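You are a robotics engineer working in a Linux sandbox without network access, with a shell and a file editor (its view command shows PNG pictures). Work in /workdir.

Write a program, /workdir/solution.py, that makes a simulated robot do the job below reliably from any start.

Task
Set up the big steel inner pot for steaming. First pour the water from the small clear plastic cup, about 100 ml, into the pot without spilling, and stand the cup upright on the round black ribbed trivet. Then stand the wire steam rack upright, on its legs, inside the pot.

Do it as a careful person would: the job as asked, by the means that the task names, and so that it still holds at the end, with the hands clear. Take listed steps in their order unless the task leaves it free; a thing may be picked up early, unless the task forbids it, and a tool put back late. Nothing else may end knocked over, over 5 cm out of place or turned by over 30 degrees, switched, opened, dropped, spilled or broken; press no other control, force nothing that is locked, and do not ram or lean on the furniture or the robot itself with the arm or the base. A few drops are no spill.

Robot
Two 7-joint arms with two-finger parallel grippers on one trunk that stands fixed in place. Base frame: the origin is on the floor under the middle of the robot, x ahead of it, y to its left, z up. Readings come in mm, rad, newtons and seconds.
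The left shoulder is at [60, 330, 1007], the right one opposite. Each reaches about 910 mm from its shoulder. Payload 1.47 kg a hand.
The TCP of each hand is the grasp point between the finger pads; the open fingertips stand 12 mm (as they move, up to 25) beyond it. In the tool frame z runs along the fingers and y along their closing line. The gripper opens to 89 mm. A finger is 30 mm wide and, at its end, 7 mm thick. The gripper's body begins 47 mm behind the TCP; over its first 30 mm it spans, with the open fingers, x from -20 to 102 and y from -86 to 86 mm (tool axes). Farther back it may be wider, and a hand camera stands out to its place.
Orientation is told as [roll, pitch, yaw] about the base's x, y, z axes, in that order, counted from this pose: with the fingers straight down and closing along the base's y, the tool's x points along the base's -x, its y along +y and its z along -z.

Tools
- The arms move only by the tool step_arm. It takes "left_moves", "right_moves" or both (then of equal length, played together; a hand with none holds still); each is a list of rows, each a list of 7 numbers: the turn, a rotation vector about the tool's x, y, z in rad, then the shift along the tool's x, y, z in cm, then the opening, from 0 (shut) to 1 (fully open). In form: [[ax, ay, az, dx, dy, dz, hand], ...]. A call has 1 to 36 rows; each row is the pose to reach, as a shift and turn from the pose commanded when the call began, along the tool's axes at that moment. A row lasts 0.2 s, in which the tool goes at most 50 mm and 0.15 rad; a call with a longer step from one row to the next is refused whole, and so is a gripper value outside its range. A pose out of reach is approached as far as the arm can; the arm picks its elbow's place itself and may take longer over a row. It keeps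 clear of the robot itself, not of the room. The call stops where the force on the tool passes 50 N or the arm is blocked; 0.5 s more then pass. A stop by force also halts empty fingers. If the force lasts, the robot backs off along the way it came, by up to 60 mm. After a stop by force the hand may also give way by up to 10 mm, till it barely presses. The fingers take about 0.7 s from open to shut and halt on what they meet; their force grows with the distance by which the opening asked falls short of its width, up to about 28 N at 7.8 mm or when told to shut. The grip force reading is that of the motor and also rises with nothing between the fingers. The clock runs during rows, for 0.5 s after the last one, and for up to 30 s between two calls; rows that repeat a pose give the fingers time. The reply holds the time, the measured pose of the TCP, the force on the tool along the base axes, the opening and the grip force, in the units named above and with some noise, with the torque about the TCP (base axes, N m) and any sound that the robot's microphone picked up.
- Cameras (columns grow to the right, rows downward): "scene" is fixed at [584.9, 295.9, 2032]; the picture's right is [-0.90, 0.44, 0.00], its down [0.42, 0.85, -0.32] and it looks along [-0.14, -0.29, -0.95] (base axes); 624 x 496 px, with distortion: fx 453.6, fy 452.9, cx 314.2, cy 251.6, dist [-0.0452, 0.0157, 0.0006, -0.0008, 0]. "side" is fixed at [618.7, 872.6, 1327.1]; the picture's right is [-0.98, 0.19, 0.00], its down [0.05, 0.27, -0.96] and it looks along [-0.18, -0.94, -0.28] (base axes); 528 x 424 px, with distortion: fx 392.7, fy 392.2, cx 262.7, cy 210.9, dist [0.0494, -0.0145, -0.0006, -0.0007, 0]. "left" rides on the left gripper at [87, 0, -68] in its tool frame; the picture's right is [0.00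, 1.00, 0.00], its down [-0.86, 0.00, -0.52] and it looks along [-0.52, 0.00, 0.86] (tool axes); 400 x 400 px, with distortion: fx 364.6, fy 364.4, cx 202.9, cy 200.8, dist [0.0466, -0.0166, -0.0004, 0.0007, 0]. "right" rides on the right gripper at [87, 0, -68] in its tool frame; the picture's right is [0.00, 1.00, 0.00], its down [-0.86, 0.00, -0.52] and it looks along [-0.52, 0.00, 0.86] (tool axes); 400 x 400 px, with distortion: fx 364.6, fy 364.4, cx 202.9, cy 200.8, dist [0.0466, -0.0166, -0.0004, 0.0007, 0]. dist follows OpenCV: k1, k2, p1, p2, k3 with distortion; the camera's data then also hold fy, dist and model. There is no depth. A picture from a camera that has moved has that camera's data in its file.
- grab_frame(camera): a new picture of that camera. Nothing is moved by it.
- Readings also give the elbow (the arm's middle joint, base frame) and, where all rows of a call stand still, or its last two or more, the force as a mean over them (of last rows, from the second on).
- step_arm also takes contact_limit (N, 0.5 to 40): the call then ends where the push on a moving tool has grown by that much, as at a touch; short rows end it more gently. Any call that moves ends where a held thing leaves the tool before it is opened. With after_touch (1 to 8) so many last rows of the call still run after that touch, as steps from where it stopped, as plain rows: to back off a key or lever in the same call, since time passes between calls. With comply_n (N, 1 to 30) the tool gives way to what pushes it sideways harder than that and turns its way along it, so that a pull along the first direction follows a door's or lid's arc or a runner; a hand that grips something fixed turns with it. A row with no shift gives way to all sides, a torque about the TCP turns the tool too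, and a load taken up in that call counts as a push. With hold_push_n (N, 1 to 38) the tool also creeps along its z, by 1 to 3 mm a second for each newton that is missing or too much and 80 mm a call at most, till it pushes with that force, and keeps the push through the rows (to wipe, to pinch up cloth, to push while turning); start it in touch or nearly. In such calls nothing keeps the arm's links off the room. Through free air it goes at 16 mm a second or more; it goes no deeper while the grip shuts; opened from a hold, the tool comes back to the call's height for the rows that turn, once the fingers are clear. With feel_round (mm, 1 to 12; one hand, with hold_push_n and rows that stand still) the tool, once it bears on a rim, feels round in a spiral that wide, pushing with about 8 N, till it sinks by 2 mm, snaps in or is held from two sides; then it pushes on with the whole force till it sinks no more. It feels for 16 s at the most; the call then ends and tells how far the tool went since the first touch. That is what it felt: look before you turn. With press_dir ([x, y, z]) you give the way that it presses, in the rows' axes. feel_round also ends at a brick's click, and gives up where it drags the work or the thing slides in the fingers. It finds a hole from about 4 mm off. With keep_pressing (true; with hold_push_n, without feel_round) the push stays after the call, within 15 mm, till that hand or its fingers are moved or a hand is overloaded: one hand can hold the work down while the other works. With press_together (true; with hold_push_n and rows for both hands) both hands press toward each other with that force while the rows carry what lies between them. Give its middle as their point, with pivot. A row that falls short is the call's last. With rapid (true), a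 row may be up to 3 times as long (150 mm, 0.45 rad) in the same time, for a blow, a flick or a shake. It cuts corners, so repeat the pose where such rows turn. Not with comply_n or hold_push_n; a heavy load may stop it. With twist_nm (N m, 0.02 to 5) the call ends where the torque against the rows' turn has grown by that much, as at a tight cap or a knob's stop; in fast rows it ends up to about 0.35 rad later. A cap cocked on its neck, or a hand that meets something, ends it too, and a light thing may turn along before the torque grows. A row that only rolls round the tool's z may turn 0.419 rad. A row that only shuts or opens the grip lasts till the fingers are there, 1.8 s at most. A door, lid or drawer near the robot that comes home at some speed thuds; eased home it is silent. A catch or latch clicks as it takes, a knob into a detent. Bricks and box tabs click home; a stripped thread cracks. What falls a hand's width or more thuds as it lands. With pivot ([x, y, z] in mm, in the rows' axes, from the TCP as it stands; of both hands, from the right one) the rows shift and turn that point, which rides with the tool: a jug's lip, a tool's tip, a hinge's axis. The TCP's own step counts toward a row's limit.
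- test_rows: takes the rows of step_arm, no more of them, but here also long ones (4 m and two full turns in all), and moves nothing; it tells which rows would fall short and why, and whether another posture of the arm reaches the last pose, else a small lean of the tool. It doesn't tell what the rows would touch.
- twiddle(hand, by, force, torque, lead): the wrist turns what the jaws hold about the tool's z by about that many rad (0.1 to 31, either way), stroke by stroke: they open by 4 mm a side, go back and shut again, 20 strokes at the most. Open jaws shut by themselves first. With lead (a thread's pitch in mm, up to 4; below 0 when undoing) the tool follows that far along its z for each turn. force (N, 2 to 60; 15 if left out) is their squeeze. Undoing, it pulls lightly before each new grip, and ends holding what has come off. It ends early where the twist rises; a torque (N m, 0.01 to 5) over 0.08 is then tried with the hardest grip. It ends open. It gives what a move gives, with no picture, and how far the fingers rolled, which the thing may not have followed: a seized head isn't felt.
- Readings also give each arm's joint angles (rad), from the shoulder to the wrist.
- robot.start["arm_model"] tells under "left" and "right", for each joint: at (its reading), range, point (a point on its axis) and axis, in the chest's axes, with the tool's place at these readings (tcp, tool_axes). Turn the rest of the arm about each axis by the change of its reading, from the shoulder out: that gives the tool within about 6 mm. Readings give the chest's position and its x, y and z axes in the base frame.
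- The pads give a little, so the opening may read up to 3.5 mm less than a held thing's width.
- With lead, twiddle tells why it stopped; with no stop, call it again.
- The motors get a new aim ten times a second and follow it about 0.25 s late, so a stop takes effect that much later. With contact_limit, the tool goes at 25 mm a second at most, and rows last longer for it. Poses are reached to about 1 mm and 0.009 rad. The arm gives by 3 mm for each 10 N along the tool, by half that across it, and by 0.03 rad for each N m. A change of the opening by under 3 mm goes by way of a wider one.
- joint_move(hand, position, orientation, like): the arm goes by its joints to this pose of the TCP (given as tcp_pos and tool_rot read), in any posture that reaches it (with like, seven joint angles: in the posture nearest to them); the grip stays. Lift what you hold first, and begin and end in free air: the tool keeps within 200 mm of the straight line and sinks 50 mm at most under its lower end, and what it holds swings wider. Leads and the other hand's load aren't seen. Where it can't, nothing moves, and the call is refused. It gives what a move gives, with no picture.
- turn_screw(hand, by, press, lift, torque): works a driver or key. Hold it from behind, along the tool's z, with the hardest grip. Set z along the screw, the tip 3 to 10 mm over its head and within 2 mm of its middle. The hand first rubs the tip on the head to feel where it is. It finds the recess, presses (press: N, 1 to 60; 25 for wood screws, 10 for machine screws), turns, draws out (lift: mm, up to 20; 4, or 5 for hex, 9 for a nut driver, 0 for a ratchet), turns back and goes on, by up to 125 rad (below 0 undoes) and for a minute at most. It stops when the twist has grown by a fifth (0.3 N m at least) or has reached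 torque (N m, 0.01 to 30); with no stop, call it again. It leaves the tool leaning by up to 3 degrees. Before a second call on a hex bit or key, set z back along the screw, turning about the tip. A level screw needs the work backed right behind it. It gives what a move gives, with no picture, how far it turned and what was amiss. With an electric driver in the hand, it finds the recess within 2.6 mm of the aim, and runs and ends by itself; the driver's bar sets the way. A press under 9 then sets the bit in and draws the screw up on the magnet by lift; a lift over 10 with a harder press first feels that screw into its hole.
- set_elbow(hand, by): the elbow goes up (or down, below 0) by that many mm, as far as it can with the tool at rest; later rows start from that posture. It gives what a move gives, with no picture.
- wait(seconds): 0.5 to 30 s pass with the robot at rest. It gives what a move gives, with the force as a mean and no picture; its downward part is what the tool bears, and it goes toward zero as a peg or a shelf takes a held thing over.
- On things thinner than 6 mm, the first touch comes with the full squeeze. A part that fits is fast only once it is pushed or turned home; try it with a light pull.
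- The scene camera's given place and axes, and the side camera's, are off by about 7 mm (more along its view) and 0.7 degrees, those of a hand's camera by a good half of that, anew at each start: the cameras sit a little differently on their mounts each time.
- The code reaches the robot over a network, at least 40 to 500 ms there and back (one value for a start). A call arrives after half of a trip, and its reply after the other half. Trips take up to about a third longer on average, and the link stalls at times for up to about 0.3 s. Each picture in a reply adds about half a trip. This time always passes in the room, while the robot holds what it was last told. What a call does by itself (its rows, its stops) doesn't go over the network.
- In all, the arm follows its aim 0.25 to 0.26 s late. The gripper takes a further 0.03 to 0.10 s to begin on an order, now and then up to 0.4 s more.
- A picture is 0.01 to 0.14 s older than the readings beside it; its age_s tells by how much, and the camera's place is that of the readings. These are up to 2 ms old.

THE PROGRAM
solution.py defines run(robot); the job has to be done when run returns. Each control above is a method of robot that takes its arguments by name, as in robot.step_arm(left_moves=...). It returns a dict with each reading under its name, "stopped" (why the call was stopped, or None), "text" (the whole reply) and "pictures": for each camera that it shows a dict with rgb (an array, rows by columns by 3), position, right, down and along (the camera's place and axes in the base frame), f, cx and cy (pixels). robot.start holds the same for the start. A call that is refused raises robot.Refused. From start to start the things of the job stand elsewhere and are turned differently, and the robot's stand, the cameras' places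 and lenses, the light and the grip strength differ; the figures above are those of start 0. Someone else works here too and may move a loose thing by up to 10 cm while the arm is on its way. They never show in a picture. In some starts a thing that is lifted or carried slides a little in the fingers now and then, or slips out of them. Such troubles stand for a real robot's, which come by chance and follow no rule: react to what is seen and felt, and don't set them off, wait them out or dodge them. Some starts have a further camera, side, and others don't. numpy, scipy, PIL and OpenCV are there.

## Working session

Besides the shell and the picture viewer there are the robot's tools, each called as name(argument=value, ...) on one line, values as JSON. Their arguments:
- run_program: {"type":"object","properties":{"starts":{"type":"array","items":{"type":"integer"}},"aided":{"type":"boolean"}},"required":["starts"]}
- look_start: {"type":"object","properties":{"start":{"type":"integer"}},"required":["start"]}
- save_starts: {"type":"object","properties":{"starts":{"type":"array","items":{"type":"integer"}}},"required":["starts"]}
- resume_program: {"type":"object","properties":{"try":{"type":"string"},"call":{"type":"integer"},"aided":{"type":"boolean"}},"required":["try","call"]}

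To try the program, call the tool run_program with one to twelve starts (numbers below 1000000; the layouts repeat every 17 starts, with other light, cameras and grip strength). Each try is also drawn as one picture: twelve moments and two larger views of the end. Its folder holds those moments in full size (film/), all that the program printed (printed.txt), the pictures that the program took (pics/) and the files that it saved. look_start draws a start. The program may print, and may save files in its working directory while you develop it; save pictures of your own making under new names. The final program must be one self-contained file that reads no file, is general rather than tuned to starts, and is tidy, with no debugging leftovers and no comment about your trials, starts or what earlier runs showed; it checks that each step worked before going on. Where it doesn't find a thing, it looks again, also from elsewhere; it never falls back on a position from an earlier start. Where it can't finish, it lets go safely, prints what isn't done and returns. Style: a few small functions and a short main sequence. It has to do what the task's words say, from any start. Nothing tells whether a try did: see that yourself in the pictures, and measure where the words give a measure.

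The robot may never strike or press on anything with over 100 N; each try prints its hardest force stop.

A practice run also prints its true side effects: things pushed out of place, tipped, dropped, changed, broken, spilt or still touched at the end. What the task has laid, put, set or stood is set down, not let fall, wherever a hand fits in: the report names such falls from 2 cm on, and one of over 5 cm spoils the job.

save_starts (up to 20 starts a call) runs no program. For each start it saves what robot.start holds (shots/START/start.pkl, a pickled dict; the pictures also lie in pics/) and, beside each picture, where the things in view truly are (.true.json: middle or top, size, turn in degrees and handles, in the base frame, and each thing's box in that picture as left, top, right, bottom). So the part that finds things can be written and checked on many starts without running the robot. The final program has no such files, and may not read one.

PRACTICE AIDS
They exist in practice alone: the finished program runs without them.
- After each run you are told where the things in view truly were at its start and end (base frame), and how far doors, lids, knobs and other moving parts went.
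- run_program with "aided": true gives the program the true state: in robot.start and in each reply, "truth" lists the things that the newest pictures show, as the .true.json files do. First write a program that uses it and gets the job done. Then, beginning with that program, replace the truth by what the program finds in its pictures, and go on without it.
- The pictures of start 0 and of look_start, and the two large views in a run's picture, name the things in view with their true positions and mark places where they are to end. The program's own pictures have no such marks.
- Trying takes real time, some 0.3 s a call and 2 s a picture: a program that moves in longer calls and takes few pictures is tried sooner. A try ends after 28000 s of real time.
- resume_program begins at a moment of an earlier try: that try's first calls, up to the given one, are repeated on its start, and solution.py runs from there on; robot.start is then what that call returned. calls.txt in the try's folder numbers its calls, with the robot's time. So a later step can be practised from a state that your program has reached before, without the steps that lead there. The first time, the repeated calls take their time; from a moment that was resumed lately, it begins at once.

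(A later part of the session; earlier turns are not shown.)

```bash
cd /workdir; grep -v '^ *$' runs/009_start5/printed.txt | cut -c1-135 | sed -n '7,200p'; grep -h -A1 'Trouble\|FAULT' runs/009_start8/printed.txt runs/009_start15/printed.txt | grep -v '^--' | cut -c1-120; grep 'see cup 200' runs/009_start8/printed.txt runs/009_start15/printed.txt | cut -c1-130
```

```text
r 32.8 n 27 [  27  499 1300   38    0]  w 88.6  
  see inner pot 200 0.60/0.13 [ 593  -67 1075    0] moved 10 ERR [-1.2 -1.6] odd 0.00
r 38.7 n 23 [ -75  280 1300    0    0]  w 88.6  
l 43.9 n 23 [ -13  487 1300   37    0]  w 88.8  
  see trivet 200 0.94/0.06 [620 192 928   0] moved 7 ERR [-0.   1.7] odd 0.00
l 49.0 n 21 [  75  280 1300    0    0] off [-0.1  3.   0.   0.1 -0.1] w 88.8  
  see cup 950 0.56/0.28 [510 344 970   0]  ERR [11.9 -8.1] 
l 54.9 n 18 [ -30  330 1300   20    0]  w 88.8  
  see cup 200 0.42/0.22 [281  87 970   0] moved 101 ERR [-217.2 -264.8] odd 0.39
l 57.4 n 7 [ -30  510 1300   40    0]  w 88.8  
  see cup 200 0.05/0.04 [764  17 970   0] moved 167 ERR [ 266.4 -334.6] odd 0.34
l 60.6 n 11 [   0  330 1300   20    0]  w 88.8  
  see cup 200 0.76/0.19 [498 354 970   0] moved 111 ERR [0.4 1.8] odd 0.00
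l 62.6 n 4 [   3  398 1300   28    0]  w 88.8  
l 64.3 n 6 [   3  439 1160    8    0]  w 88.8  
  see cup 130 0.79/0.60 [498 354 970   0] moved 0 ERR [-0.5  1.5] 
l 71.8 n 32 [   3  438 1015    8    0]  w 88.8  
  see cup 130 0.76/0.45 [498 353 970   0] moved 0 ERR [-0.4  0.8] 
l 75.9 n 16 [  3 438 948   8   0]  w 88.8  
l 80.7 n 13 [   3  440 1162    8    0]  w 69.0  
l 86.5 n 26 [ -37  619 1160    8    0]  w 69.0  
  see inner pot 130 0.85/0.56 [ 594  -63 1075    0] moved 3 ERR [0.4 1.7] 
FAULT pot
Trouble: injected
l 94.3 n 26 [   3  438 1160    8    0]  w 69.0  
l 110.7 n 81 [  3 438 923   8   0] off [ 0.   0.4 25.8 -0.  -0. ] w 69.0 stopped in row 20 (left hand): the force on the tool changed 
l 115.1 n 13 [   3  436 1159    8    0]  w 88.9  
l 120.9 n 18 [  75  280 1300    0    0]  w 88.9  
r 126.6 n 26 [  27  496 1300   38    0]  w 88.6  
  see inner pot 200 0.60/0.37 [ 593  -67 1075    0] moved 3 ERR [-0.9 -1.5] odd 0.00
r 132.6 n 23 [ -75  280 1300    0    0]  w 88.6  
l 137.7 n 23 [ -14  483 1300   37    0]  w 88.9  
  see trivet 200 0.93/0.08 [620 192 928   0] moved 0 ERR [0.3 1.7] odd 0.00
l 140.2 n 7 [   3  395 1300   27    0]  w 88.9  
  see cup 200 0.71/0.14 [496 357 970   0] moved 3 ERR [-0.1  3.6] odd 0.00
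l 141.9 n 3 [   3  396 1300   27    0]  w 88.9  
l 143.7 n 6 [   3  437 1160    8    0]  w 88.9  
  see cup 130 0.79/0.58 [496 355 970   0] moved 2 ERR [0.3 1.5] 
l 151.1 n 32 [   3  437 1015    8    0]  w 88.9  
  see cup 130 0.76/0.48 [496 354 970   0] moved 0 ERR [0.2 0.6] 
l 155.2 n 16 [  3 437 948   8   0]  w 88.9  
l 160.1 n 13 [   4  437 1160    8    0]  w 68.8  
l 165.8 n 26 [ -37  619 1160    8    0]  w 68.8  
  see inner pot 130 0.84/0.55 [ 595  -63 1075    0] moved 3 ERR [0.5 1.7] 
l 179.6 n 53 [ -36  669 1190  108    0]  w 68.8  
  weigh 0.08
l 189.7 n 30 [ -37  618 1160    8    0]  w 68.8  
  weigh 0.12
l 197.0 n 15 [ -14  577 1160    8    0]  w 68.8  
  see trivet 130 0.88/0.32 [620 191 928   0] moved 0 ERR [0.2 1.5] 
FAULT trivet
l 199.9 n 9 [ -18  452 1160    8    0]  w 68.8  
l 216.3 n 75 [-18 452 941   8   0] off [0.  0.3 8.2 0.1 0.2] w 68.8 stopped in row 24 (left hand): the force on the tool changed 
l 220.5 n 13 [ -18  452 1158    8    0]  w 88.8  
l 222.3 n 6 [ -18  406 1300   28    0]  w 88.8  
  see cup 200 0.63/0.15 [490 193 988   0] moved 1 ERR [0. 1.] odd 0.00
l 227.2 n 19 [  75  280 1300    0    0]  w 88.8  
r 233.0 n 26 [  27  496 1300   38    0]  w 88.6  
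  see inner pot 200 0.57/0.10 [ 592  -67 1075    0] moved 4 ERR [-1.7 -1.7] odd 0.00
r 236.6 n 12 [ -11  355 1300   23    0] off [-0.1  0.1 -3.7  0.1  0.3] w 88.6  
  see steam rack 200 0.54/0.08 [ 421 -411  958  -73] moved 8 ERR [-1.4  0.2] odd 0.00
r 238.3 n 3 [ -13  354 1300   23    0]  w 88.6  
r 242.1 n 11 [ -13  370 1160   15  -60]  w 82.0  
  see steam rack 130 0.69/0.25 [ 422 -409  958  -73] moved 2 ERR [0.3 2.3] 
r 250.5 n 35 [ -12  371 1003   15  -61]  w 82.0  
  see steam rack 130 0.66/0.19 [ 421 -409  958  -73] moved 1 ERR [-0.6  1.7] 
FAULT wire
r 253.6 n 12 [-11 382 958  15 -61] off [-0.1 -0.1 20.  -0.2  0. ] w 82.0 stopped in row 9 (right hand): the force on the tool changed 
Trouble: the fingers did not get round the steam rack
r 259.7 n 12 [ -13  370 1161   16  -60]  w 82.0  
r 264.7 n 17 [  26  494 1300   38    0]  w 88.6  
  see inner pot 200 0.58/0.11 [ 592  -67 1075    0] moved 0 ERR [-1.6 -1.5] odd 0.00
r 268.3 n 12 [ -11  362 1300   24    0]  w 88.6  
  see steam rack 200 0.56/0.10 [ 420 -410  958  -72] moved 15 ERR [-1.5  1. ] odd 0.00
r 270.0 n 3 [ -13  354 1300   23    0]  w 88.6  
r 273.9 n 11 [ -13  369 1160   15  -59]  w 82.0  
  see steam rack 130 0.69/0.28 [ 422 -409  958  -73] moved 2 ERR [0.1 2.4] 
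r 282.3 n 35 [ -12  371 1003   15  -60]  w 82.0  
  see steam rack 130 0.63/0.19 [ 422 -409  958  -72] moved 0 ERR [-0.   1.5] 
r 285.8 n 11 [-12 371 958  15 -60]  w 82.0  
r 290.6 n 13 [ -12  370 1160   15  -60]  w 69.5  
r 297.2 n 30 [  26  594 1180   15    0]  w 69.5  
  see inner pot 130 0.64/0.22 [ 593  -65 1075    0] moved 1 ERR [-0.8  0.2] 
FAULT rim
r 304.7 n 94 [ 29 610 937  15   0] off [  0.   -0.3 185.4   0.   -0.2] w 69.5 stopped in row 32 (right hand): the force on the tool cha
Trouble: the steam rack did not come to rest where it should
r 309.8 n 7 [  26  594 1181   15    0]  w 69.5  
r 316.4 n 30 [ -12  371 1160   15  -60]  w 69.5  
r 332.3 n 78 [-12 371 933  15 -60] off [-0.   1.5 24.7 -0.1 -0. ] w 69.5 stopped in row 19 (right hand): the force on the tool change 
r 336.5 n 13 [ -12  371 1159   15  -60]  w 82.3  
r 341.6 n 18 [  29  504 1300   39    0]  w 88.7  
  see inner pot 200 0.58/0.12 [ 592  -67 1075    0] moved 32 ERR [-2.3 -2. ] odd 0.00
r 345.6 n 13 [ -13  355 1300   23    0]  w 88.7  
  see steam rack 200 0.53/0.10 [ 422 -410  958  -73] moved 0 ERR [-1.6  1.9] odd 0.00
r 347.3 n 3 [ -12  355 1300   23    0]  w 88.7  
r 351.1 n 11 [ -12  371 1160   15  -60]  w 82.0  
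  see steam rack 130 0.66/0.24 [ 424 -409  958  -73] moved 2 ERR [0.5 2.6] 
r 359.3 n 34 [ -12  373 1003   15  -61]  w 82.0  
  see steam rack 130 0.67/0.18 [ 424 -410  958  -74] moved 1 ERR [-0.3  1.9] 
r 363.0 n 12 [-12 373 958  15 -61]  w 82.0  
r 367.7 n 13 [ -13  372 1159   15  -60]  w 69.8  
r 374.2 n 30 [  26  593 1180   15    0]  w 69.8  
  see inner pot 130 0.64/0.37 [ 593  -65 1075    0] moved 2 ERR [-0.7  0.2] 
r 392.0 n 84 [ 26 596 937  15   0] off [-0.1  0.7 26.   0.   0.3] w 69.8 stopped in row 21 (right hand): the force on the tool change 
r 396.4 n 14 [  26  594 1179   15    0]  w 82.3  
r 398.5 n 7 [  26  495 1300   38    0]  w 82.3  
  see steam rack 200 0.68/0.27 [595 -66 962  28] moved 1 ERR [-1.1 -1.8] odd 2.36
r 404.2 n 23 [ -75  280 1300    0    0] off [-0.4 -0.1  2.8  0.2  0.4] w 82.3  
FAULT pot
Trouble: injected
l 95.1 n 30 [  91  335 1160    8    0]  w 69.4  
FAULT trivet
l 186.1 n 9 [  68  429 1160    8    0]  w 69.5  
Trouble: the steam rack was moved, or something is in the way
l 235.1 n 11 [ -17  556 1161   15   74]  w 81.9  
FAULT wire
l 262.6 n 12 [-20 600 958  15  78] off [-0.   1.5 20.2 -0.3  0.3] w 82.0 stopped in row 9 (left hand): the force on the 
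Trouble: the fingers did not get round the steam rack
l 267.1 n 12 [ -21  592 1160   15   77]  w 82.0  
FAULT rim
l 313.7 n 94 [ 26 470 937  15   0] off [ 1.000e-01  8.000e-01  1.862e+02 -1.000e-01 -4.000e-01] w 69.7 stopped in row 32
Trouble: the steam rack did not come to rest where it should
l 317.4 n 7 [  23  456 1180   15    0]  w 69.7  
FAULT pot
Trouble: injected
l 98.1 n 30 [  15  370 1160    8    0]  w 69.1  
FAULT trivet
l 208.3 n 9 [ -12  469 1160    8    0]  w 69.2  
FAULT wire
r 262.8 n 12 [  5 396 958  15  -1] off [ 0.  -0.3 20.   0.1 -0.1] w 82.1 stopped in row 10 (right hand): the force on th
Trouble: the fingers did not get round the steam rack
r 269.2 n 12 [   3  398 1160   15   -1]  w 82.1  
FAULT rim
r 311.2 n 94 [ 29 686 937  15   0] off [-1.00e-01  3.00e-01  1.86e+02  9.00e-01  1.00e-01] w 69.5 stopped in row 32 (rig
Trouble: the steam rack did not come to rest where it should
r 316.5 n 7 [  27  672 1178   20    0]  w 69.5  
runs/009_start8/printed.txt:  see cup 200 0.32/0.10 [281 103 970   0] moved 89 ERR [ 225.1 -562.3] odd 1.27
runs/009_start8/printed.txt:  see cup 200 0.07/0.06 [562 121 970   0] moved 107 ERR [ 505.6 -543.8] odd 0.13
runs/009_start8/printed.txt:  see cup 200 0.14/0.10 [320 237 970   0] moved 115 ERR [ 264.5 -428. ] odd 1.30
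runs/009_start8/printed.txt:  see cup 200 0.46/0.08 [787 223 970   0] moved 150 ERR [ 730.6 -441.7] odd 0.24
runs/009_start8/printed.txt:  see cup 200 0.15/0.05 [174 404 970   0] moved 194 ERR [ 118.2 -260.9] odd 0.00
runs/009_start8/printed.txt:  see cup 200 0.06/0.04 [463 571 970   0] moved 150 ERR [406.8 -94.1] odd 0.83
runs/009_start8/printed.txt:  see cup 200 0.59/0.17 [ 55 665 970   0] moved 177 ERR [-1.4  0.1] odd 0.00
runs/009_start8/printed.txt:  see cup 200 0.08/0.07 [280 991 970   0] moved 153 ERR [223.8 325.8] odd 0.11
runs/009_start8/printed.txt:  see cup 200 0.77/0.18 [ 53 664 970   0] moved 8 ERR [-2.5 -0.5] odd 0.00
runs/009_start8/printed.txt:  see cup 200 0.73/0.18 [ 53 665 970   0] moved 3 ERR [-2.6 -0.8] odd 0.00
runs/009_start8/printed.txt:  see cup 200 0.69/0.05 [224 729 988   0] moved 2 ERR [-0.4 -0.1] odd 0.00
runs/009_start15/printed.txt:  see cup 200 0.38/0.23 [281  89 970   0] moved 100 ERR [-137.2 -335.5] odd 0.35
runs/009_start15/printed.txt:  see cup 200 0.06/0.06 [562 112 970   0] moved 97 ERR [ 144.2 -312.5] odd 0.16
runs/009_start15/printed.txt:  see cup 200 0.78/0.31 [417 426 970   0] moved 100 ERR [-0.9  2.4] odd 0.00
runs/009_start15/printed.txt:  see cup 200 0.74/0.22 [416 428 970   0] moved 2 ERR [-1.9  2.9] odd 0.00
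runs/009_start15/printed.txt:  see cup 200 0.66/0.17 [518 233 988   0] moved 3 ERR [-1.6  2.6] odd 0.00
```

```bash
cd /workdir; ls; ls dev; cat dev/main.py
```

```text
dev
ov.py
pics
runs
shots
solution.py
start0
absent.py
aided.py
base.py
cal_t.py
data.py
fault.py
fing.py
fing2.py
hand_t.py
inhand.py
lay.py
looks.py
main.py
per.py
pot_t.py
rackgeo.py
radii.py
replay.py
scene_t.py
see.py
sheet.py
stats.py
tail.py
vis.py
wide_t.py
wide_v.py
"""Pour the cup of water into the inner pot, stand the cup on the trivet, then stand the rack in the pot.

Things are found by matching their outlines with a picture's edges: roughly with the scene camera,
exactly with a hand camera. They are set down by touch. Lengths are in mm and angles in degrees.
A place is (x, y, z, yaw) of the middle of a thing's top, in the base frame.
"""
from contextlib import suppress
from dataclasses import dataclass

import cv2
import numpy as np
from scipy.ndimage import maximum_filter
from scipy.spatial.transform import Rotation
from scipy.stats import qmc

COUNTER = 910.0       # height of the work top
HOVER = 1160.0        # TCP height at which hand and load clear the pot
HIGH = 1300.0         # TCP height at which the hand clears everything on the counter
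POT_RADIUS = 121.0
POT_FLOOR = 914.0
MOVED = 6.0           # a thing seen this far from its last place has been moved
ATTEMPTS = 5


class Trouble(Exception):
    """A step did not go as planned."""


def distance(a, b):
    return np.hypot(a[0] - b[0], a[1] - b[1])


# ---------------------------------------------------------------- the things

def circle(radius, height, count=48):
    """Short pieces of a level circle, each given by its two ends."""
    turn = np.linspace(0, 2 * np.pi, count, endpoint=False)[:, None] + [-0.01, 0.01]
    return np.stack([radius * np.cos(turn), radius * np.sin(turn), np.full_like(turn, height)], -1)


def line(start, end, count):
    """Short pieces of a straight edge, each given by its two ends."""
    along = np.linspace(0.05, 0.95, count)[:, None, None] + [[-0.01], [0.01]]
    return np.add(start, along * np.subtract(end, start))


@dataclass(frozen=True, eq=False)
class Thing:
    name: str
    height: float
    rings: np.ndarray          # round edges, from the middle of its top
    patch: np.ndarray          # points whose colour is compared ...
    border: np.ndarray         # ... with the colour of these
    tone: tuple                # ranges of their log ratios: brightness, and blue against red
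    sure: float                # least match at which a hand camera's sighting is trusted
    wires: np.ndarray = None   # straight edges, which tell its yaw
    opening: float = 1.0       # of the fingers on their way to it
    depth: float = 0.0         # of the grasp under its top
    leans: tuple = ()          # of the tool in the grasp, the best first


POT = Thing("inner pot", 165,
            np.vstack([circle(80, -159), circle(101, -167), circle(107, 0, 24), circle(120, -2, 24)]),
            circle(50, -159), circle(97, 0), ((0.5, 1.6), (-0.1, 0.3)), sure=0.45)
TRIVET = Thing("trivet", 18, circle(89.5, -3),
               circle(85, 0), circle(104, -12), ((-1.4, -0.6), (0.0, 0.35)), sure=0.55)
CUP = Thing("cup", 60, circle(35.5, 0),
            circle(27, -25), circle(52, -30), ((-0.45, 0.0), (0.03, 0.22)), sure=0.6,
            depth=22, leans=(8, 0, -10, -20))
RACK = Thing("steam rack", 48, circle(88.5, 0, 96),
             circle(50, -28), circle(110, -28), ((-0.1, 0.0), (-0.03, 0.03)), sure=0.33,
             wires=np.vstack([line([-x, y, 0], [x, y, 0], 14)
                              for x, y in [(55, -66), (79, -33), (86, 0), (79, 33), (55, 66)]]),
             opening=0.92, leans=(15,))

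# In the tool frame: the edges of an open finger, and the corners of the gripper with its camera.
FINGER = np.vstack([line([15, 51.5, -2], [15, 51.5, 10], 4), line([15, 51.5, 10], [15, 46.5, 10], 5),
                    line([13, 44.5, 9.5], [-15, 44.5, 9.5], 10), line([-15, 44.5, 10], [-15, 44.5, -15], 10)])
GRIPPER = np.array([(x, side * y, z) for side in (-1, 0, 1) for x, y, z in [
    (15, 58, 18), (-15, 58, 18), (12, 86, -70), (-12, 86, -70), (25, 51, -47), (-25, 51, -47),
    (102, 17, -60), (111, 17, -82), (-58, 17, -80), (-58, 17, -118)]])


# ---------------------------------------------------------------- seeing

class View:
    """One picture's edges, scaled so that a pixel spans at least grain mm at the given point."""

    SAMPLES = np.vstack([np.zeros(4), qmc.Halton(4, scramble=False).random(400) * 2 - 1])

    def __init__(self, picture, point, mount=(0, 0, 0), grain=0.9):
        self.lens = picture
        self.axes = np.float32([picture["right"], picture["down"], picture["along"]])
        self.eye = picture["position"] + mount @ self.axes
        pixel = np.linalg.norm(point[:3] - self.eye) / picture["f"]
        self.grain = max(pixel, grain)
        self.zoom = float(pixel / self.grain)
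        self.rgb = cv2.resize(np.float32(picture["rgb"]), None, None, self.zoom, self.zoom, cv2.INTER_AREA)
        image = cv2.GaussianBlur(np.log(self.rgb + 30), (0, 0), 0.7)
        slope = cv2.Sobel(image, -1, 1, 0) + 1j * cv2.Sobel(image, -1, 0, 1)
        power = (abs(slope) ** 2).sum(2)
        # Squaring doubles the angle, so that an edge counts alike whichever side is the brighter.
        edges = (slope ** 2).sum(2) / (power + 4 * np.quantile(power, 0.4) + 1e-6)
        self.edges = np.float32(np.dstack([edges.real, edges.imag, np.ones_like(power)]))

    def hide_hand(self, with_cup):
        """Leave out the lower corners, where a hand camera sees its fingers, or all that the cup covers."""
        size = len(self.edges)
        top, side = (size * 55 // 100, size) if with_cup else (size * 68 // 100, size // 5)
        self.edges[top:, :side] = self.edges[top:, -side:] = 0

    def pixels(self, points):
        ray = np.float32(points - self.eye) @ self.axes.T
        x, y = (np.clip(ray[..., i] / np.maximum(ray[..., 2], 1e-3), -1.5, 1.5) for i in (0, 1))
        r2 = x * x + y * y
        bend = 1 + self.lens["dist"][0] * r2 + self.lens["dist"][1] * r2 * r2
        return [np.float32((self.lens[f] * offset * bend + self.lens[c] + 0.5) * self.zoom - 0.5)
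                for f, c, offset in (("f", "cx", x), ("fy", "cy", y))]

    def match(self, outline, places, blur=1.0, whole=False):
        """How well the edges follow the outline at each place, up to 1. With whole, all of it must show."""
        turns = Rotation.from_euler("z", places[:, 3:], degrees=True).as_matrix()
        u, v = self.pixels(outline.reshape(-1, 3) @ turns.transpose(0, 2, 1) + places[:, None, :3])
        du, dv = u[:, 1::2] - u[:, ::2], v[:, 1::2] - v[:, ::2]
        edges = cv2.GaussianBlur(self.edges, (0, 0), blur)
        found = cv2.remap(edges, u[:, ::2] + du / 2, v[:, ::2] + dv / 2, cv2.INTER_LINEAR)
        along = (found[..., 0] * (dv * dv - du * du) - found[..., 1] * 2 * du * dv) / (du * du + dv * dv + 1e-9)
        if whole:
            return np.sort([part.mean(1) for part in np.array_split(along, 8, 1)], 0)[:4].mean(0)
        return along.sum(1) / np.maximum(found[..., 2].sum(1), 0.5 * len(outline))

    def fit(self, outline, place, spread):
        """The place within the spread at which the outline matches best."""
        for i, blur in enumerate(np.geomspace(2.5, 1, 6)):
            places = place + self.SAMPLES * spread * 0.55 ** i
            place = places[self.match(outline, places, blur).argmax()]
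        return place

    def odd_colour(self, thing, place):
        """A penalty for colours that the thing would not show there."""
        patch, border = (np.log(5 + np.median(cv2.remap(self.rgb, *self.pixels(ring + place[:3]), 1), (0, 1)))
                         for ring in (thing.patch, thing.border))
        ratio = patch - border
        tone = np.array([ratio.mean(), ratio[2] - ratio[0]])
        return abs(tone - np.clip(tone, *np.transpose(thing.tone))) @ [2, 4]

    def search(self, thing, near, span, whole=False, colour=False):
        """Likely places of the thing within the span of a place, as (score, place), the best first."""
        step = min(2.5 * self.grain, 4.5)
        ticks = np.arange(-span, span, step)
        grid = np.stack(np.meshgrid(ticks, ticks, 0, 0), -1)[:, :, 0, 0] + near
        scores = np.array([self.match(thing.rings, row, max(1, 0.6 * step / self.grain), whole) for row in grid])
        peaks = (scores == maximum_filter(scores, 9)) & (scores > 0.02)
        odd = [self.odd_colour(thing, place) if colour else 0 for place in grid[peaks]]
        wired = thing.wires is not None
        outline = np.vstack([thing.rings, thing.wires]) if wired else thing.rings
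        found = []
        for i in np.argsort(odd - scores[peaks])[:20]:
            place = self.fit(outline, grid[peaks][i], [step, step, 0, 90 * wired])
            found.append((self.match(outline, place[None], whole=whole)[0] - odd[i], place))
        return sorted(found, key=lambda sighting: -sighting[0])


# ---------------------------------------------------------------- moving

def reach(z, lean, twist=0.0):
    """How far from the shoulder the TCP comfortably gets at this height."""
    outward = np.radians(lean) * np.cos(np.radians(twist))
    sin, cos = np.sin(outward), np.cos(outward)
    wrist_rise = z + 247 * cos - 76 * sin - 1007
    return np.sqrt(max(640 ** 2 - wrist_rise ** 2, 0)) + 247 * sin + 76 * cos


class Arm:
    """One arm. Its poses are keys: the TCP's bearing and radius from the shoulder, its height,
    the tool's lean from the vertical toward its camera, and its twist from the bearing."""

    FINGERS_DOWN = np.diag([-1.0, 1.0, -1.0])

    def __init__(self, robot, side):
        self.robot, self.side, self.reading = robot, side, robot.start
        self.shoulder = np.add(robot.start["arm_model"][side]["point"][0], robot.start["chest position"])
        self.outward = np.sign(self.shoulder[1])
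        self.opening = 1.0
        self.held = None      # the thing in the fingers
        self.grasp = None     # the key at which it was taken
        self.trail = []       # the keys of a way in among the things, to come back by
        self.mount = self.camera_error(robot.start["pictures"][side])

    def camera_error(self, picture):
        """How far the hand camera sits from its given place, told by where it sees the open fingers."""
        tcp, axes = self.pose()
        view, fingers = View(picture, tcp, grain=0.45), np.vstack([FINGER, FINGER * [1, -1, 1]]) @ axes.T
        seen = view.fit(fingers, np.r_[tcp, 0], [12, 12, 12, 0])
        return view.axes @ (tcp - seen[:3]) if view.match(fingers, seen[None])[0] > 0.5 else np.zeros(3)

    def spot(self, thing, near, span=130, whole=False):
        """The thing's place as the hand camera sees it now, or None."""
        picture = self.robot.grab_frame(camera=self.side)["pictures"][self.side]
        view = View(picture, near, self.mount)
        view.hide_hand(self.held is CUP)
        found = view.search(thing, near, span, whole)
        return found[0][1] if found and found[0][0] > thing.sure else None

    def pose(self):
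        turn = Rotation.from_euler("xyz", self.reading[self.side + "_tool_rot"]).as_matrix()
        return np.array(self.reading[self.side + "_tcp_pos"], float), turn @ self.FINGERS_DOWN

    def width(self):
        return self.reading[self.side + "_grip_width"]

    def key(self, point, z, lean=0.0, twist=0.0):
        x, y = np.subtract(point[:2], self.shoulder[:2])
        return np.array([np.degrees(np.arctan2(y, x)), np.hypot(x, y), z, lean, twist])

    def here(self):
        tcp, axes = self.pose()
        key = self.key(tcp, tcp[2], np.degrees(np.arctan2(axes[2, 0], -axes[2, 2])))
        key[4] = (np.degrees(np.arctan2(axes[0, 1], -axes[1, 1])) - key[0] + 180) % 360 - 180
        return key

    def frame(self, key):
        bearing, radius, z, lean, twist = key
        spoke = radius * np.array([np.cos(np.radians(bearing)), np.sin(np.radians(bearing))])
        turn = Rotation.from_euler("zyz", [180, -lean, bearing + twist], degrees=True).as_matrix()
        return np.r_[self.shoulder[:2] + spoke, z], turn @ self.FINGERS_DOWN

    def path(self, keys, pace):
        """Keys for single rows, about pace mm apart, that ease in and out and stay within reach."""
        keys = np.array([self.here()] + [[key[0], min(key[1], reach(*key[2:])), *key[2:]] for key in keys])
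        bearing, radius, z, lean, twist = np.diff(keys, axis=0).T
        arc = np.radians(bearing) * np.maximum(keys[1:, 1], keys[:-1, 1])
        length = np.maximum(np.linalg.norm([arc, radius, z], axis=0), 5.5 * np.hypot(lean, bearing + twist))
        marks = np.r_[0, np.cumsum(length + 1e-6)]
        count = int(marks[-1] / pace) + 3
        speed = np.minimum(np.minimum(np.arange(count), np.arange(count)[::-1]) + 1, 3)
        stops = np.cumsum(speed) / speed.sum() * marks[-1]
        return np.transpose([np.interp(stops, marks, column) for column in keys.T])

    def send(self, rows, **limits):
        """Play rows of turn and shift, and tell whether a touch that was asked for ended them."""
        rows = [[*map(float, row), self.opening] for row in rows]
        self.reading = self.robot.step_arm(**{self.side + "_moves": rows}, **limits)
        stopped = self.reading["stopped"]
        if self.held and self.width() < 3:
            raise Trouble(f"the {self.held.name} slipped out of the fingers")
        if stopped and "as much as was asked" not in stopped:
            raise Trouble(stopped)
        return bool(stopped)

    def follow(self, path, **limits):
        for keys in np.array_split(path, -(-len(path) // 36)):
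            tcp, axes = self.pose()
            rows = [[*Rotation.from_matrix(axes.T @ turn).as_rotvec(), *axes.T @ (point - tcp) / 10]
                    for point, turn in map(self.frame, keys)]
            if self.send(rows, **limits):
                return True
        return False

    def go(self, *keys):
        """Move through free air, more gently with a load."""
        self.follow(self.path(keys, 20 if self.held else 38))

    def feel(self, *keys, limit=4.0, pace=5.0):
        """Move in among the things, noting the way, and tell whether the hand touched one."""
        path = self.path(keys, pace)
        self.trail = [*self.way_in(), self.here(), *path]
        if self.follow(path, contact_limit=limit):
            return True
        if np.linalg.norm(self.pose()[0] - self.frame(path[-1])[0]) > 10:
            raise Trouble("the place is out of reach")
        return False

    def way_in(self):
        """The part of the trail that lies behind the hand."""
        passed = abs(np.array(self.trail) - self.here()).sum(1).argmin() if self.trail else 0
        return self.trail[:max(passed, 1)]

    def withdraw(self):
        if self.trail:
            self.follow(self.path(self.way_in()[::-1], 20))
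            self.trail = []

    def grip(self, opening):
        if opening != self.opening:
            self.opening = opening
            self.send([np.zeros(6)])

    def weigh(self):
        self.reading = self.robot.wait(seconds=3)
        return -self.reading[self.side + "_mean force"][2]

    def park(self):
        """Draw the hand in and swing it aside, out of the scene camera's and the other arm's way."""
        bearing, rest = self.here()[0], [75 * self.outward, 280, HIGH, 0, 0]
        if abs(self.here() - rest).max() > 10:
            self.withdraw()
            self.go([bearing, 280, HIGH, 10, 0], rest)

    def lookout(self, place):
        """The key from which the hand camera looks down on a place from high above."""
        bearing, radius = self.key(place, HIGH)[:2]
        return [bearing, np.interp(radius, [250, 700], [280, 560]), HIGH, np.interp(radius, [250, 700], [15, 45]), 0]

    def stance(self, place, z, leans, twists, pot):
        """Of the keys at this place, the plainest that is in reach and keeps the gripper off the pot."""
        def merit(key):
            tcp, axes = self.frame(key)
            corners = tcp + GRIPPER @ axes.T
            room = distance(corners.T, pot).min() - POT_RADIUS
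            return min(room, 15) + min(reach(*key[2:]) - key[1], 0) - abs(key[3] - leans[0]) / 4 - abs(key[4]) / 30

        return max((self.key(place, z, lean, twist) for lean in leans for twist in twists if abs(twist) <= 150),
                   key=merit)

    def set_down(self, *keys):
        """Lower the load along the keys till it stands, as it should at the last; let go and withdraw."""
        deeper = raised(keys[-1], -25)
        touched = self.feel(*keys, deeper, limit=2.5, pace=3)
        if touched and 8 < self.here()[2] - keys[-1][2] < 30:
            touched = self.feel(deeper, limit=8, pace=3)  # it hangs askew, and a light push levels it
        if not touched or self.here()[2] - keys[-1][2] > 30:
            raise Trouble(f"the {self.held.name} did not come to rest where it should")
        thing, self.held = self.held, None
        self.grip(thing.opening)
        self.withdraw()

    def let_go(self):
        """Come out from among the things, and put a load back where it was taken."""
        self.reading = self.robot.wait(seconds=1)
        if self.width() < 3:
            self.held = None
        self.withdraw()
        if self.held:
            self.go(hovering(self.grasp))
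            self.set_down(self.grasp)
        self.grip(1.0)


def raised(key, by):
    return key + [0, 0, by, 0, 0]


def hovering(key):
    return raised(key, HOVER - key[2])


# ---------------------------------------------------------------- the job

class Job:
    """The two arms, of which one works at a time, and where each thing was last seen."""

    TWISTS = range(-150, 151, 10)

    def __init__(self, robot):
        self.robot = robot
        self.arms = [Arm(robot, side) for side in ("left", "right")]
        self.places = {}

    def arm_for(self, *places):
        """The arm that reaches the places best, with the other one parked."""
        best, other = sorted(self.arms, key=lambda arm: max(distance(place, arm.shoulder) for place in places))
        other.park()
        return best

    def overview(self, *things):
        """For each thing, its likely places within reach as the scene camera sees them, the best first."""
        for arm in self.arms:
            arm.park()
        middle = np.array([300, 0, COUNTER, 0])
        view = View(self.robot.grab_frame(camera="scene")["pictures"]["scene"], middle)
        return [[place for score, place in view.search(thing, middle + [0, 0, thing.height, 0], 950, True, True)
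                 if score > 0.1 and 170 < min(distance(place, arm.shoulder) for arm in self.arms) < 850]
                for thing in things]

    def guesses(self, thing):
        """Where to look for a thing: where it was, where the scene camera sees it, then all around."""
        if thing in self.places:
            yield self.places[thing]
        yield from self.overview(thing)[0][:3]
        for arm in self.arms:
            for bearing in range(-30, 91, 30):
                for radius in (330, 620):
                    yield np.r_[arm.frame([bearing * arm.outward, radius, COUNTER + thing.height, 0, 0])[0], 0]

    def locate(self, thing):
        """Look at likely places from above till a hand camera shows the thing."""
        for guess in self.guesses(thing):
            arm = self.arm_for(guess)
            arm.go(arm.lookout(guess))
            place = arm.spot(thing, guess, span=200, whole=True)
            if place is not None:
                self.places[thing] = place
                return place
        raise Trouble(f"the {thing.name} is nowhere to be seen")

    def stays(self, arm, thing):
        """Look at the thing again, and tell whether it is still where it was."""
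        place = arm.spot(thing, self.places[thing])
        if place is None:
            raise Trouble(f"the {thing.name} is no longer in sight")
        before, self.places[thing] = self.places[thing], place
        return distance(before, place) < MOVED

    def home_in(self, arm, thing, key_over):
        """Follow the thing, at the key that key_over gives for its place, till it is seen to stay."""
        for _ in range(ATTEMPTS):
            arm.go(key_over(self.places[thing]))
            if self.stays(arm, thing):
                return self.places[thing]
        raise Trouble(f"the {thing.name} keeps moving")

    def grasp_key(self, arm, thing, place):
        """The cup can be taken at any twist; the rack only with the fingers between its wires."""
        along = (place[3] - arm.key(place, 0)[0]) % 180
        twists = self.TWISTS if thing.wires is None else (along, along - 180)
        return arm.stance(place, place[2] - thing.depth, thing.leans, twists, self.places[POT])

    def pick_up(self, thing, *targets):
        """Lift the thing with the arm that also reaches the targets, and return that arm."""
        arm = self.arm_for(*(self.places[each] for each in (thing, *targets)))
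        arm.go(arm.lookout(self.places[thing]))
        arm.grip(thing.opening)
        self.home_in(arm, thing, lambda place: hovering(self.grasp_key(arm, thing, place)))
        key = self.grasp_key(arm, thing, self.places[thing])
        if arm.feel(hovering(key), raised(key, thing.depth + 45)) or not self.stays(arm, thing):
            raise Trouble(f"the {thing.name} was moved, or something is in the way")
        key[:2] = arm.key(self.places[thing], 0)[:2]
        if arm.feel(raised(key, thing.depth + 30), key):
            raise Trouble(f"the fingers did not get round the {thing.name}")
        arm.grip(0.0)
        if not 60 < arm.width() < 76:
            arm.grip(thing.opening)
            raise Trouble(f"the fingers did not close properly on the {thing.name}")
        arm.held, arm.grasp = thing, key
        arm.withdraw()
        return arm

    def holder(self, thing):
        return next((arm for arm in self.arms if arm.held is thing), None)

    def recover(self, arm):
        """Free the hand. What it held is to be looked for under it."""
        thing = arm.held
        with suppress(Trouble, self.robot.Refused):
            arm.let_go()
        if thing:
            self.places[thing][:2] = arm.pose()[0][:2]

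    def attempt(self, step):
        """Try a step a few times, starting afresh after trouble, and tell whether it got done."""
        for _ in range(ATTEMPTS):
            try:
                step(self)
                return True
            except (Trouble, self.robot.Refused) as trouble:
                print(f"Trouble: {trouble}")
                for arm in self.arms:
                    self.recover(arm)
        return False


def look_round(job):
    things = POT, TRIVET, CUP, RACK
    job.places = {thing: found[0] for thing, found in zip(things, job.overview(*things)) if found}


def cup_over(job, target):
    """Bring the cup over the target, picking it up if need be, and return the arm and the target's place."""
    arm = job.holder(CUP)
    if arm is None:
        for thing in (POT, TRIVET, CUP):
            job.locate(thing)
        arm = job.pick_up(CUP, POT, TRIVET)
    lean = min(arm.grasp[3] + 15, CUP.leans[0])  # the camera sees past the cup, which is far from spilling
    return arm, job.home_in(arm, target, lambda place: arm.key(place, HOVER, lean))


def pouring_key(arm, pot, tilt):
    """The key that keeps the cup's lip over the pot's middle, and the gripper just over the pot's rim."""
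    lean = arm.grasp[3] + tilt
    key = arm.key(pot, pot[2] + np.interp(lean, [8, 23, 43, 68, 88, 108], [70, 65, 58, 60, 82, 115]), lean)
    key[1] += np.interp(tilt, [30, 95], [35, 5])
    return key


def pour(job):
    arm, pot = cup_over(job, POT)
    if arm.feel(*(pouring_key(arm, pot, tilt) for tilt in range(15, 101, 5)), limit=6, pace=11):
        raise Trouble("the hand touched something while pouring")
    arm.weigh()  # the last drops run out meanwhile
    arm.withdraw()
    if arm.weigh() > 0.6:
        raise Trouble("there is still water in the cup")


def stand_cup(job):
    arm, trivet = cup_over(job, TRIVET)
    goal = trivet + [0, 0, CUP.height, 0]
    key = arm.stance(goal, goal[2] - CUP.depth, [arm.grasp[3]], job.TWISTS, job.places[POT])
    arm.go(hovering(key))
    arm.set_down(raised(key, 40), key)
    job.places[CUP] = goal
    if distance(job.locate(CUP), trivet) > 45:
        raise Trouble("the cup does not stand on the trivet")


def inserting_key(arm, pot, z):
    """The key on the pot's axis, with the rack as near to level as the arm's reach allows."""
    key = arm.key(pot, z, RACK.leans[0])
    while reach(*key[2:]) < key[1] and key[3] < 50:
        key[3] += 0.5
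    return key


def stand_rack(job):
    arm = job.holder(RACK)
    if arm is None:
        if distance(job.locate(POT), job.locate(RACK)) < 30:
            return
        arm = job.pick_up(RACK, POT)
    pot = job.home_in(arm, POT, lambda place: inserting_key(arm, place, HOVER + 20))
    top = POT_FLOOR + RACK.height
    arm.set_down(*(inserting_key(arm, pot, z) for z in np.linspace(HOVER + 20, top, 12)))
    job.places[RACK] = np.r_[pot[:2], top, 0]
    if distance(job.locate(RACK), pot) > 30:
        raise Trouble("the steam rack does not stand in the pot")


STEPS = [("look over the counter", look_round),
         ("pour the water into the pot", pour),
         ("stand the cup on the trivet", stand_cup),
         ("stand the steam rack in the pot", stand_rack)]


def run(robot):
    job = Job(robot)
    for number, (_, step) in enumerate(STEPS):
        if not job.attempt(step):
            print("Not done:", "; ".join(name for name, _ in STEPS[number:]))
            break
    for arm in job.arms:
        with suppress(Trouble, robot.Refused):
            arm.park()
```

```bash
cd /workdir; cat dev/tail.py; echo ------; cat dev/fault.py; echo -----; cat dev/stats.py; echo ----; cat dev/looks.py; echo; echo ----; cat dev/replay.py; echo ----; cat dev/absent.py
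```

```text
# ======== dev logging (not part of the final program)
import pickle as _pk
_L=[]; _T={}; _NAMES={'cup':'rice cup'}; _R=[None]
def _note(r):
    for t in r.get('truth',[]) or []:
        if 'centre' in t and t['name'] in('rice cup','inner pot','trivet','steam rack'): _T[t['name']]=t
_search=View.search
def _s(self,thing,near,span,whole=False,colour=False):
    f=_search(self,thing,near,span,whole,colour)
    t=_T.get(_NAMES.get(thing.name,thing.name))
    b=f[0] if f else (0,np.zeros(4)); o=[s for s,p in f if distance(p,b[1])>15]
    print('  see',thing.name,span,'%.2f/%.2f'%(b[0],o[0] if o else 0),b[1].round().astype(int),'moved %d'%distance(near,b[1]) if span<500 else '','ERR %s'%(b[1][:2]-t['centre'][:2]).round(1) if t else '', 'odd %.2f'%self.odd_colour(thing,b[1]) if span==200 else '')
    _L.append((thing.name,span,near,self.lens,self.eye,dict(_T),b))
    return f
View.search=_s
_follow=Arm.follow
def _f(self,path,**kw):
    try: r=_follow(self,path,**kw); return r
    finally:
        l=self.reading; e=self.here()-path[-1]
        print(self.side[0],l['time_s'],'n',len(path),path[-1].round().astype(int),('off %s'%e.round(1)) if abs(e).max()>2.5 else '','w',self.width(),(l['stopped'] or '')[:60],[k for k in l if 'reach' in k or 'sound' in k or 'heard' in k] or '')
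Arm.follow=_f
_weigh=Arm.weigh
def _w(self):
    w=_weigh(self); print('  weigh',w); return w
Arm.weigh=_w
_run=run
class _Rb:
    def __init__(s,r): s._r=r; s.start=r.start; s.Refused=r.Refused; _note(r.start)
    def __getattr__(s,k):
        def call(**kw):
            r=getattr(s._r,k)(**kw); _note(r); return r
        return call
def run(robot):
    try: _run(_Rb(robot))
    finally: _pk.dump(_L,open('looks.pkl','wb')); print(' '*3000)
------


_F=dict(survey=1,pot=1,trivet=1,rim=1,wire=1)
_ov=Job.overview
def _o(self,*things):
    return [[] if t is CUP and _F['survey'] else f for t,f in zip(things,_ov(self,*things))]
Job.overview=_o
_st=Job.stays
def _y(self,arm,thing):
    r=_st(self,arm,thing)
    def once(k):
        if _F[k]: _F[k]=0; print('FAULT',k); return True
    if thing is POT and arm.held is CUP and once('pot'): raise Trouble('injected')
    if thing is TRIVET and once('trivet'): self.places[thing]=self.places[thing]+[-130,0,0,0]
    if thing is POT and arm.held is RACK and once('rim'): self.places[thing]=self.places[thing]+[0,30,0,0]
    if thing is RACK and r and arm.here()[2]<1050 and once('wire'):
        a=np.radians(self.places[thing][3]); self.places[thing]=self.places[thing]+[-14*np.sin(a),14*np.cos(a),0,0]
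    return r
Job.stays=_y
-----
import glob,re,sys,collections,numpy as np
S=collections.defaultdict(list)
for f in sorted(sum((glob.glob(f'runs/{p}*/printed.txt') for p in sys.argv[1:]),[])):
    z=0;w=89
    for l in open(f):
        m=re.match(r'[lr] \S+ n \d+ \[([^]]*)\].* w (\S+)',l)
        if m: z=int(m[1].split()[2]); w=float(m[2])
        m=re.match(r'  see (\D+) (\d+) (\S+)/(\S+) \[([^]]*)\]',l)
        if m:
            e=re.search(r'ERR \[([^]]*)\]',l); e=np.hypot(*map(float,e[1].split())) if e else 0
            S[m[1],int(m[2]),round(z,-2) if m[2]!='950' else 0,w<76,int(m[5].split()[2])].append((float(m[3]),float(m[4]),e,f.split('/')[1]))
for k,v in sorted(S.items()):
    a=np.array([x[:3] for x in v]); print(k,len(v),'min %.2f (%s) med %.2f 2nd max %.2f margin %.2f err %.1f'%(a[:,0].min(),v[a[:,0].argmin()][3],np.median(a[:,0]),a[:,1].max(),(a[:,0]-a[:,1]).min(),a[:,2].max()))
----
import sys,pickle,glob; sys.path.insert(0,'/workdir/dev')
from main import *
TH={t.name:t for t in(POT,TRIVET,CUP,RACK)}
def looks(*pats):
    for f in sorted(sum((glob.glob(f'/workdir/runs/{p}*/looks.pkl') for p in pats),[])):
        for name,span,near,lens,eye,T,b in pickle.load(open(f,'rb')):
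            ax=np.array([lens['right'],lens['down'],lens['along']])
            yield f.split('/')[3],TH[name],span,near,lens,ax@(eye-lens['position']),T.get({'cup':'rice cup'}.get(name,name)),b
def draw(run,th,near,lens,mount,b,size=320):
    v=View(lens,near,mount,grain=0.01); m=lens['rgb'][:,:,::-1].copy()
    o=th.rings if th.wires is None else np.vstack([th.rings,th.wires])
    P=o[:,0]@Rotation.from_euler('z',b[1][3],degrees=True).as_matrix().T+b[1][:3]
    for u,w in zip(*v.pixels(P)): cv2.circle(m,(int(round(u)),int(round(w))),1,(0,0,255),-1)
    m=cv2.resize(m,(size,size),interpolation=cv2.INTER_AREA); cv2.putText(m,'%s %.2f'%(run,b[0]),(3,15),0,.5,(0,255,0),1); return m
def sheet(ims,n=6):
    while len(ims)%n: ims.append(ims[0]*0)
    cv2.imwrite('/tmp/a.png',np.vstack([np.hstack(ims[i:i+n]) for i in range(0,len(ims),n)]))
if __name__=='__main__':
    A=[];B=[]
    for run,th,span,near,lens,mount,t,b in looks('007','008'):
        if span==130 and th is POT and lens['position'][2]<1250: A.append(draw(run,th,near,lens,mount,b))
        if span==130 and th is RACK and lens['position'][2]<1150: B.append(draw(run,th,near,lens,mount,b))
    sheet(A+B[:19])

----
import collections
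from looks import *
S=collections.defaultdict(list)
sel=sys.argv[1]
for run,th,span,near,lens,mount,t,b in looks(*sys.argv[2:]):
    if sel!='all' and sel not in th.name: continue
    v=View(lens,near,mount); z=round(lens['position'][2],-2) if span<500 else 0
    cup=span==130 and (th is TRIVET or (th is POT and lens['position'][2]<1250))
    if span<500: v.hide_hand(cup)
    f=v.search(th,near,span,span>130,span>500)
    if span>500: f=[(s,p) for s,p in f if 170<min(distance(p,(60,330)),distance(p,(60,-330)))<850]
    tol=40 if span>500 else 14; c=t['centre'] if t else b[1]
    good=[(s,p) for s,p in f if distance(p,c)<tol]; bad=[s for s,p in f if distance(p,c)>=tol+1]
    if distance(near,c)>span*1.2: S[th.name,span,int(z),'absent'].append((0,bad[0],0,run)); continue
    S[th.name,span,int(z),str(int(near[2]))+('moved' if span==130 and distance(near,c)>20 else '')].append((good[0][0] if good else 0,bad[0] if bad else 0,distance(good[0][1],c) if good else 0,run))
for k,v in sorted(S.items()):
    a=np.array([x[:3] for x in v]); m=a[:,0]-a[:,1]; print(k,len(v),'min %.2f (%s) med %.2f false max %.2f margin %.2f (%s) err %.1f'%(a[:,0].min(),v[a[:,0].argmin()][3],np.median(a[:,0]),a[:,1].max(),m.min(),v[m.argmin()][3],a[:,2].max()))
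----
import collections
from looks import *
S=collections.defaultdict(list); seen=set()
for run,th,span,near,lens,mount,t,b in looks(*sys.argv[1:]):
    if span!=200 or (run,th.name,near[2]) in seen: continue
    seen.add((run,th.name,near[2]))
    for o in TH.values():
        if o is th: continue
        n=np.r_[near[:2],COUNTER+o.height,0]; v=View(lens,n,mount); v.hide_hand(False); f=v.search(o,n,200,True)
        if f: S[o.name].append((round(float(f[0][0]),2),run,th.name,int(near[2]),f[0][1][:2].round().tolist()))
for k,v in S.items():
    print(k); [print('  ',x) for x in sorted(v)[::-1][:14]]
```

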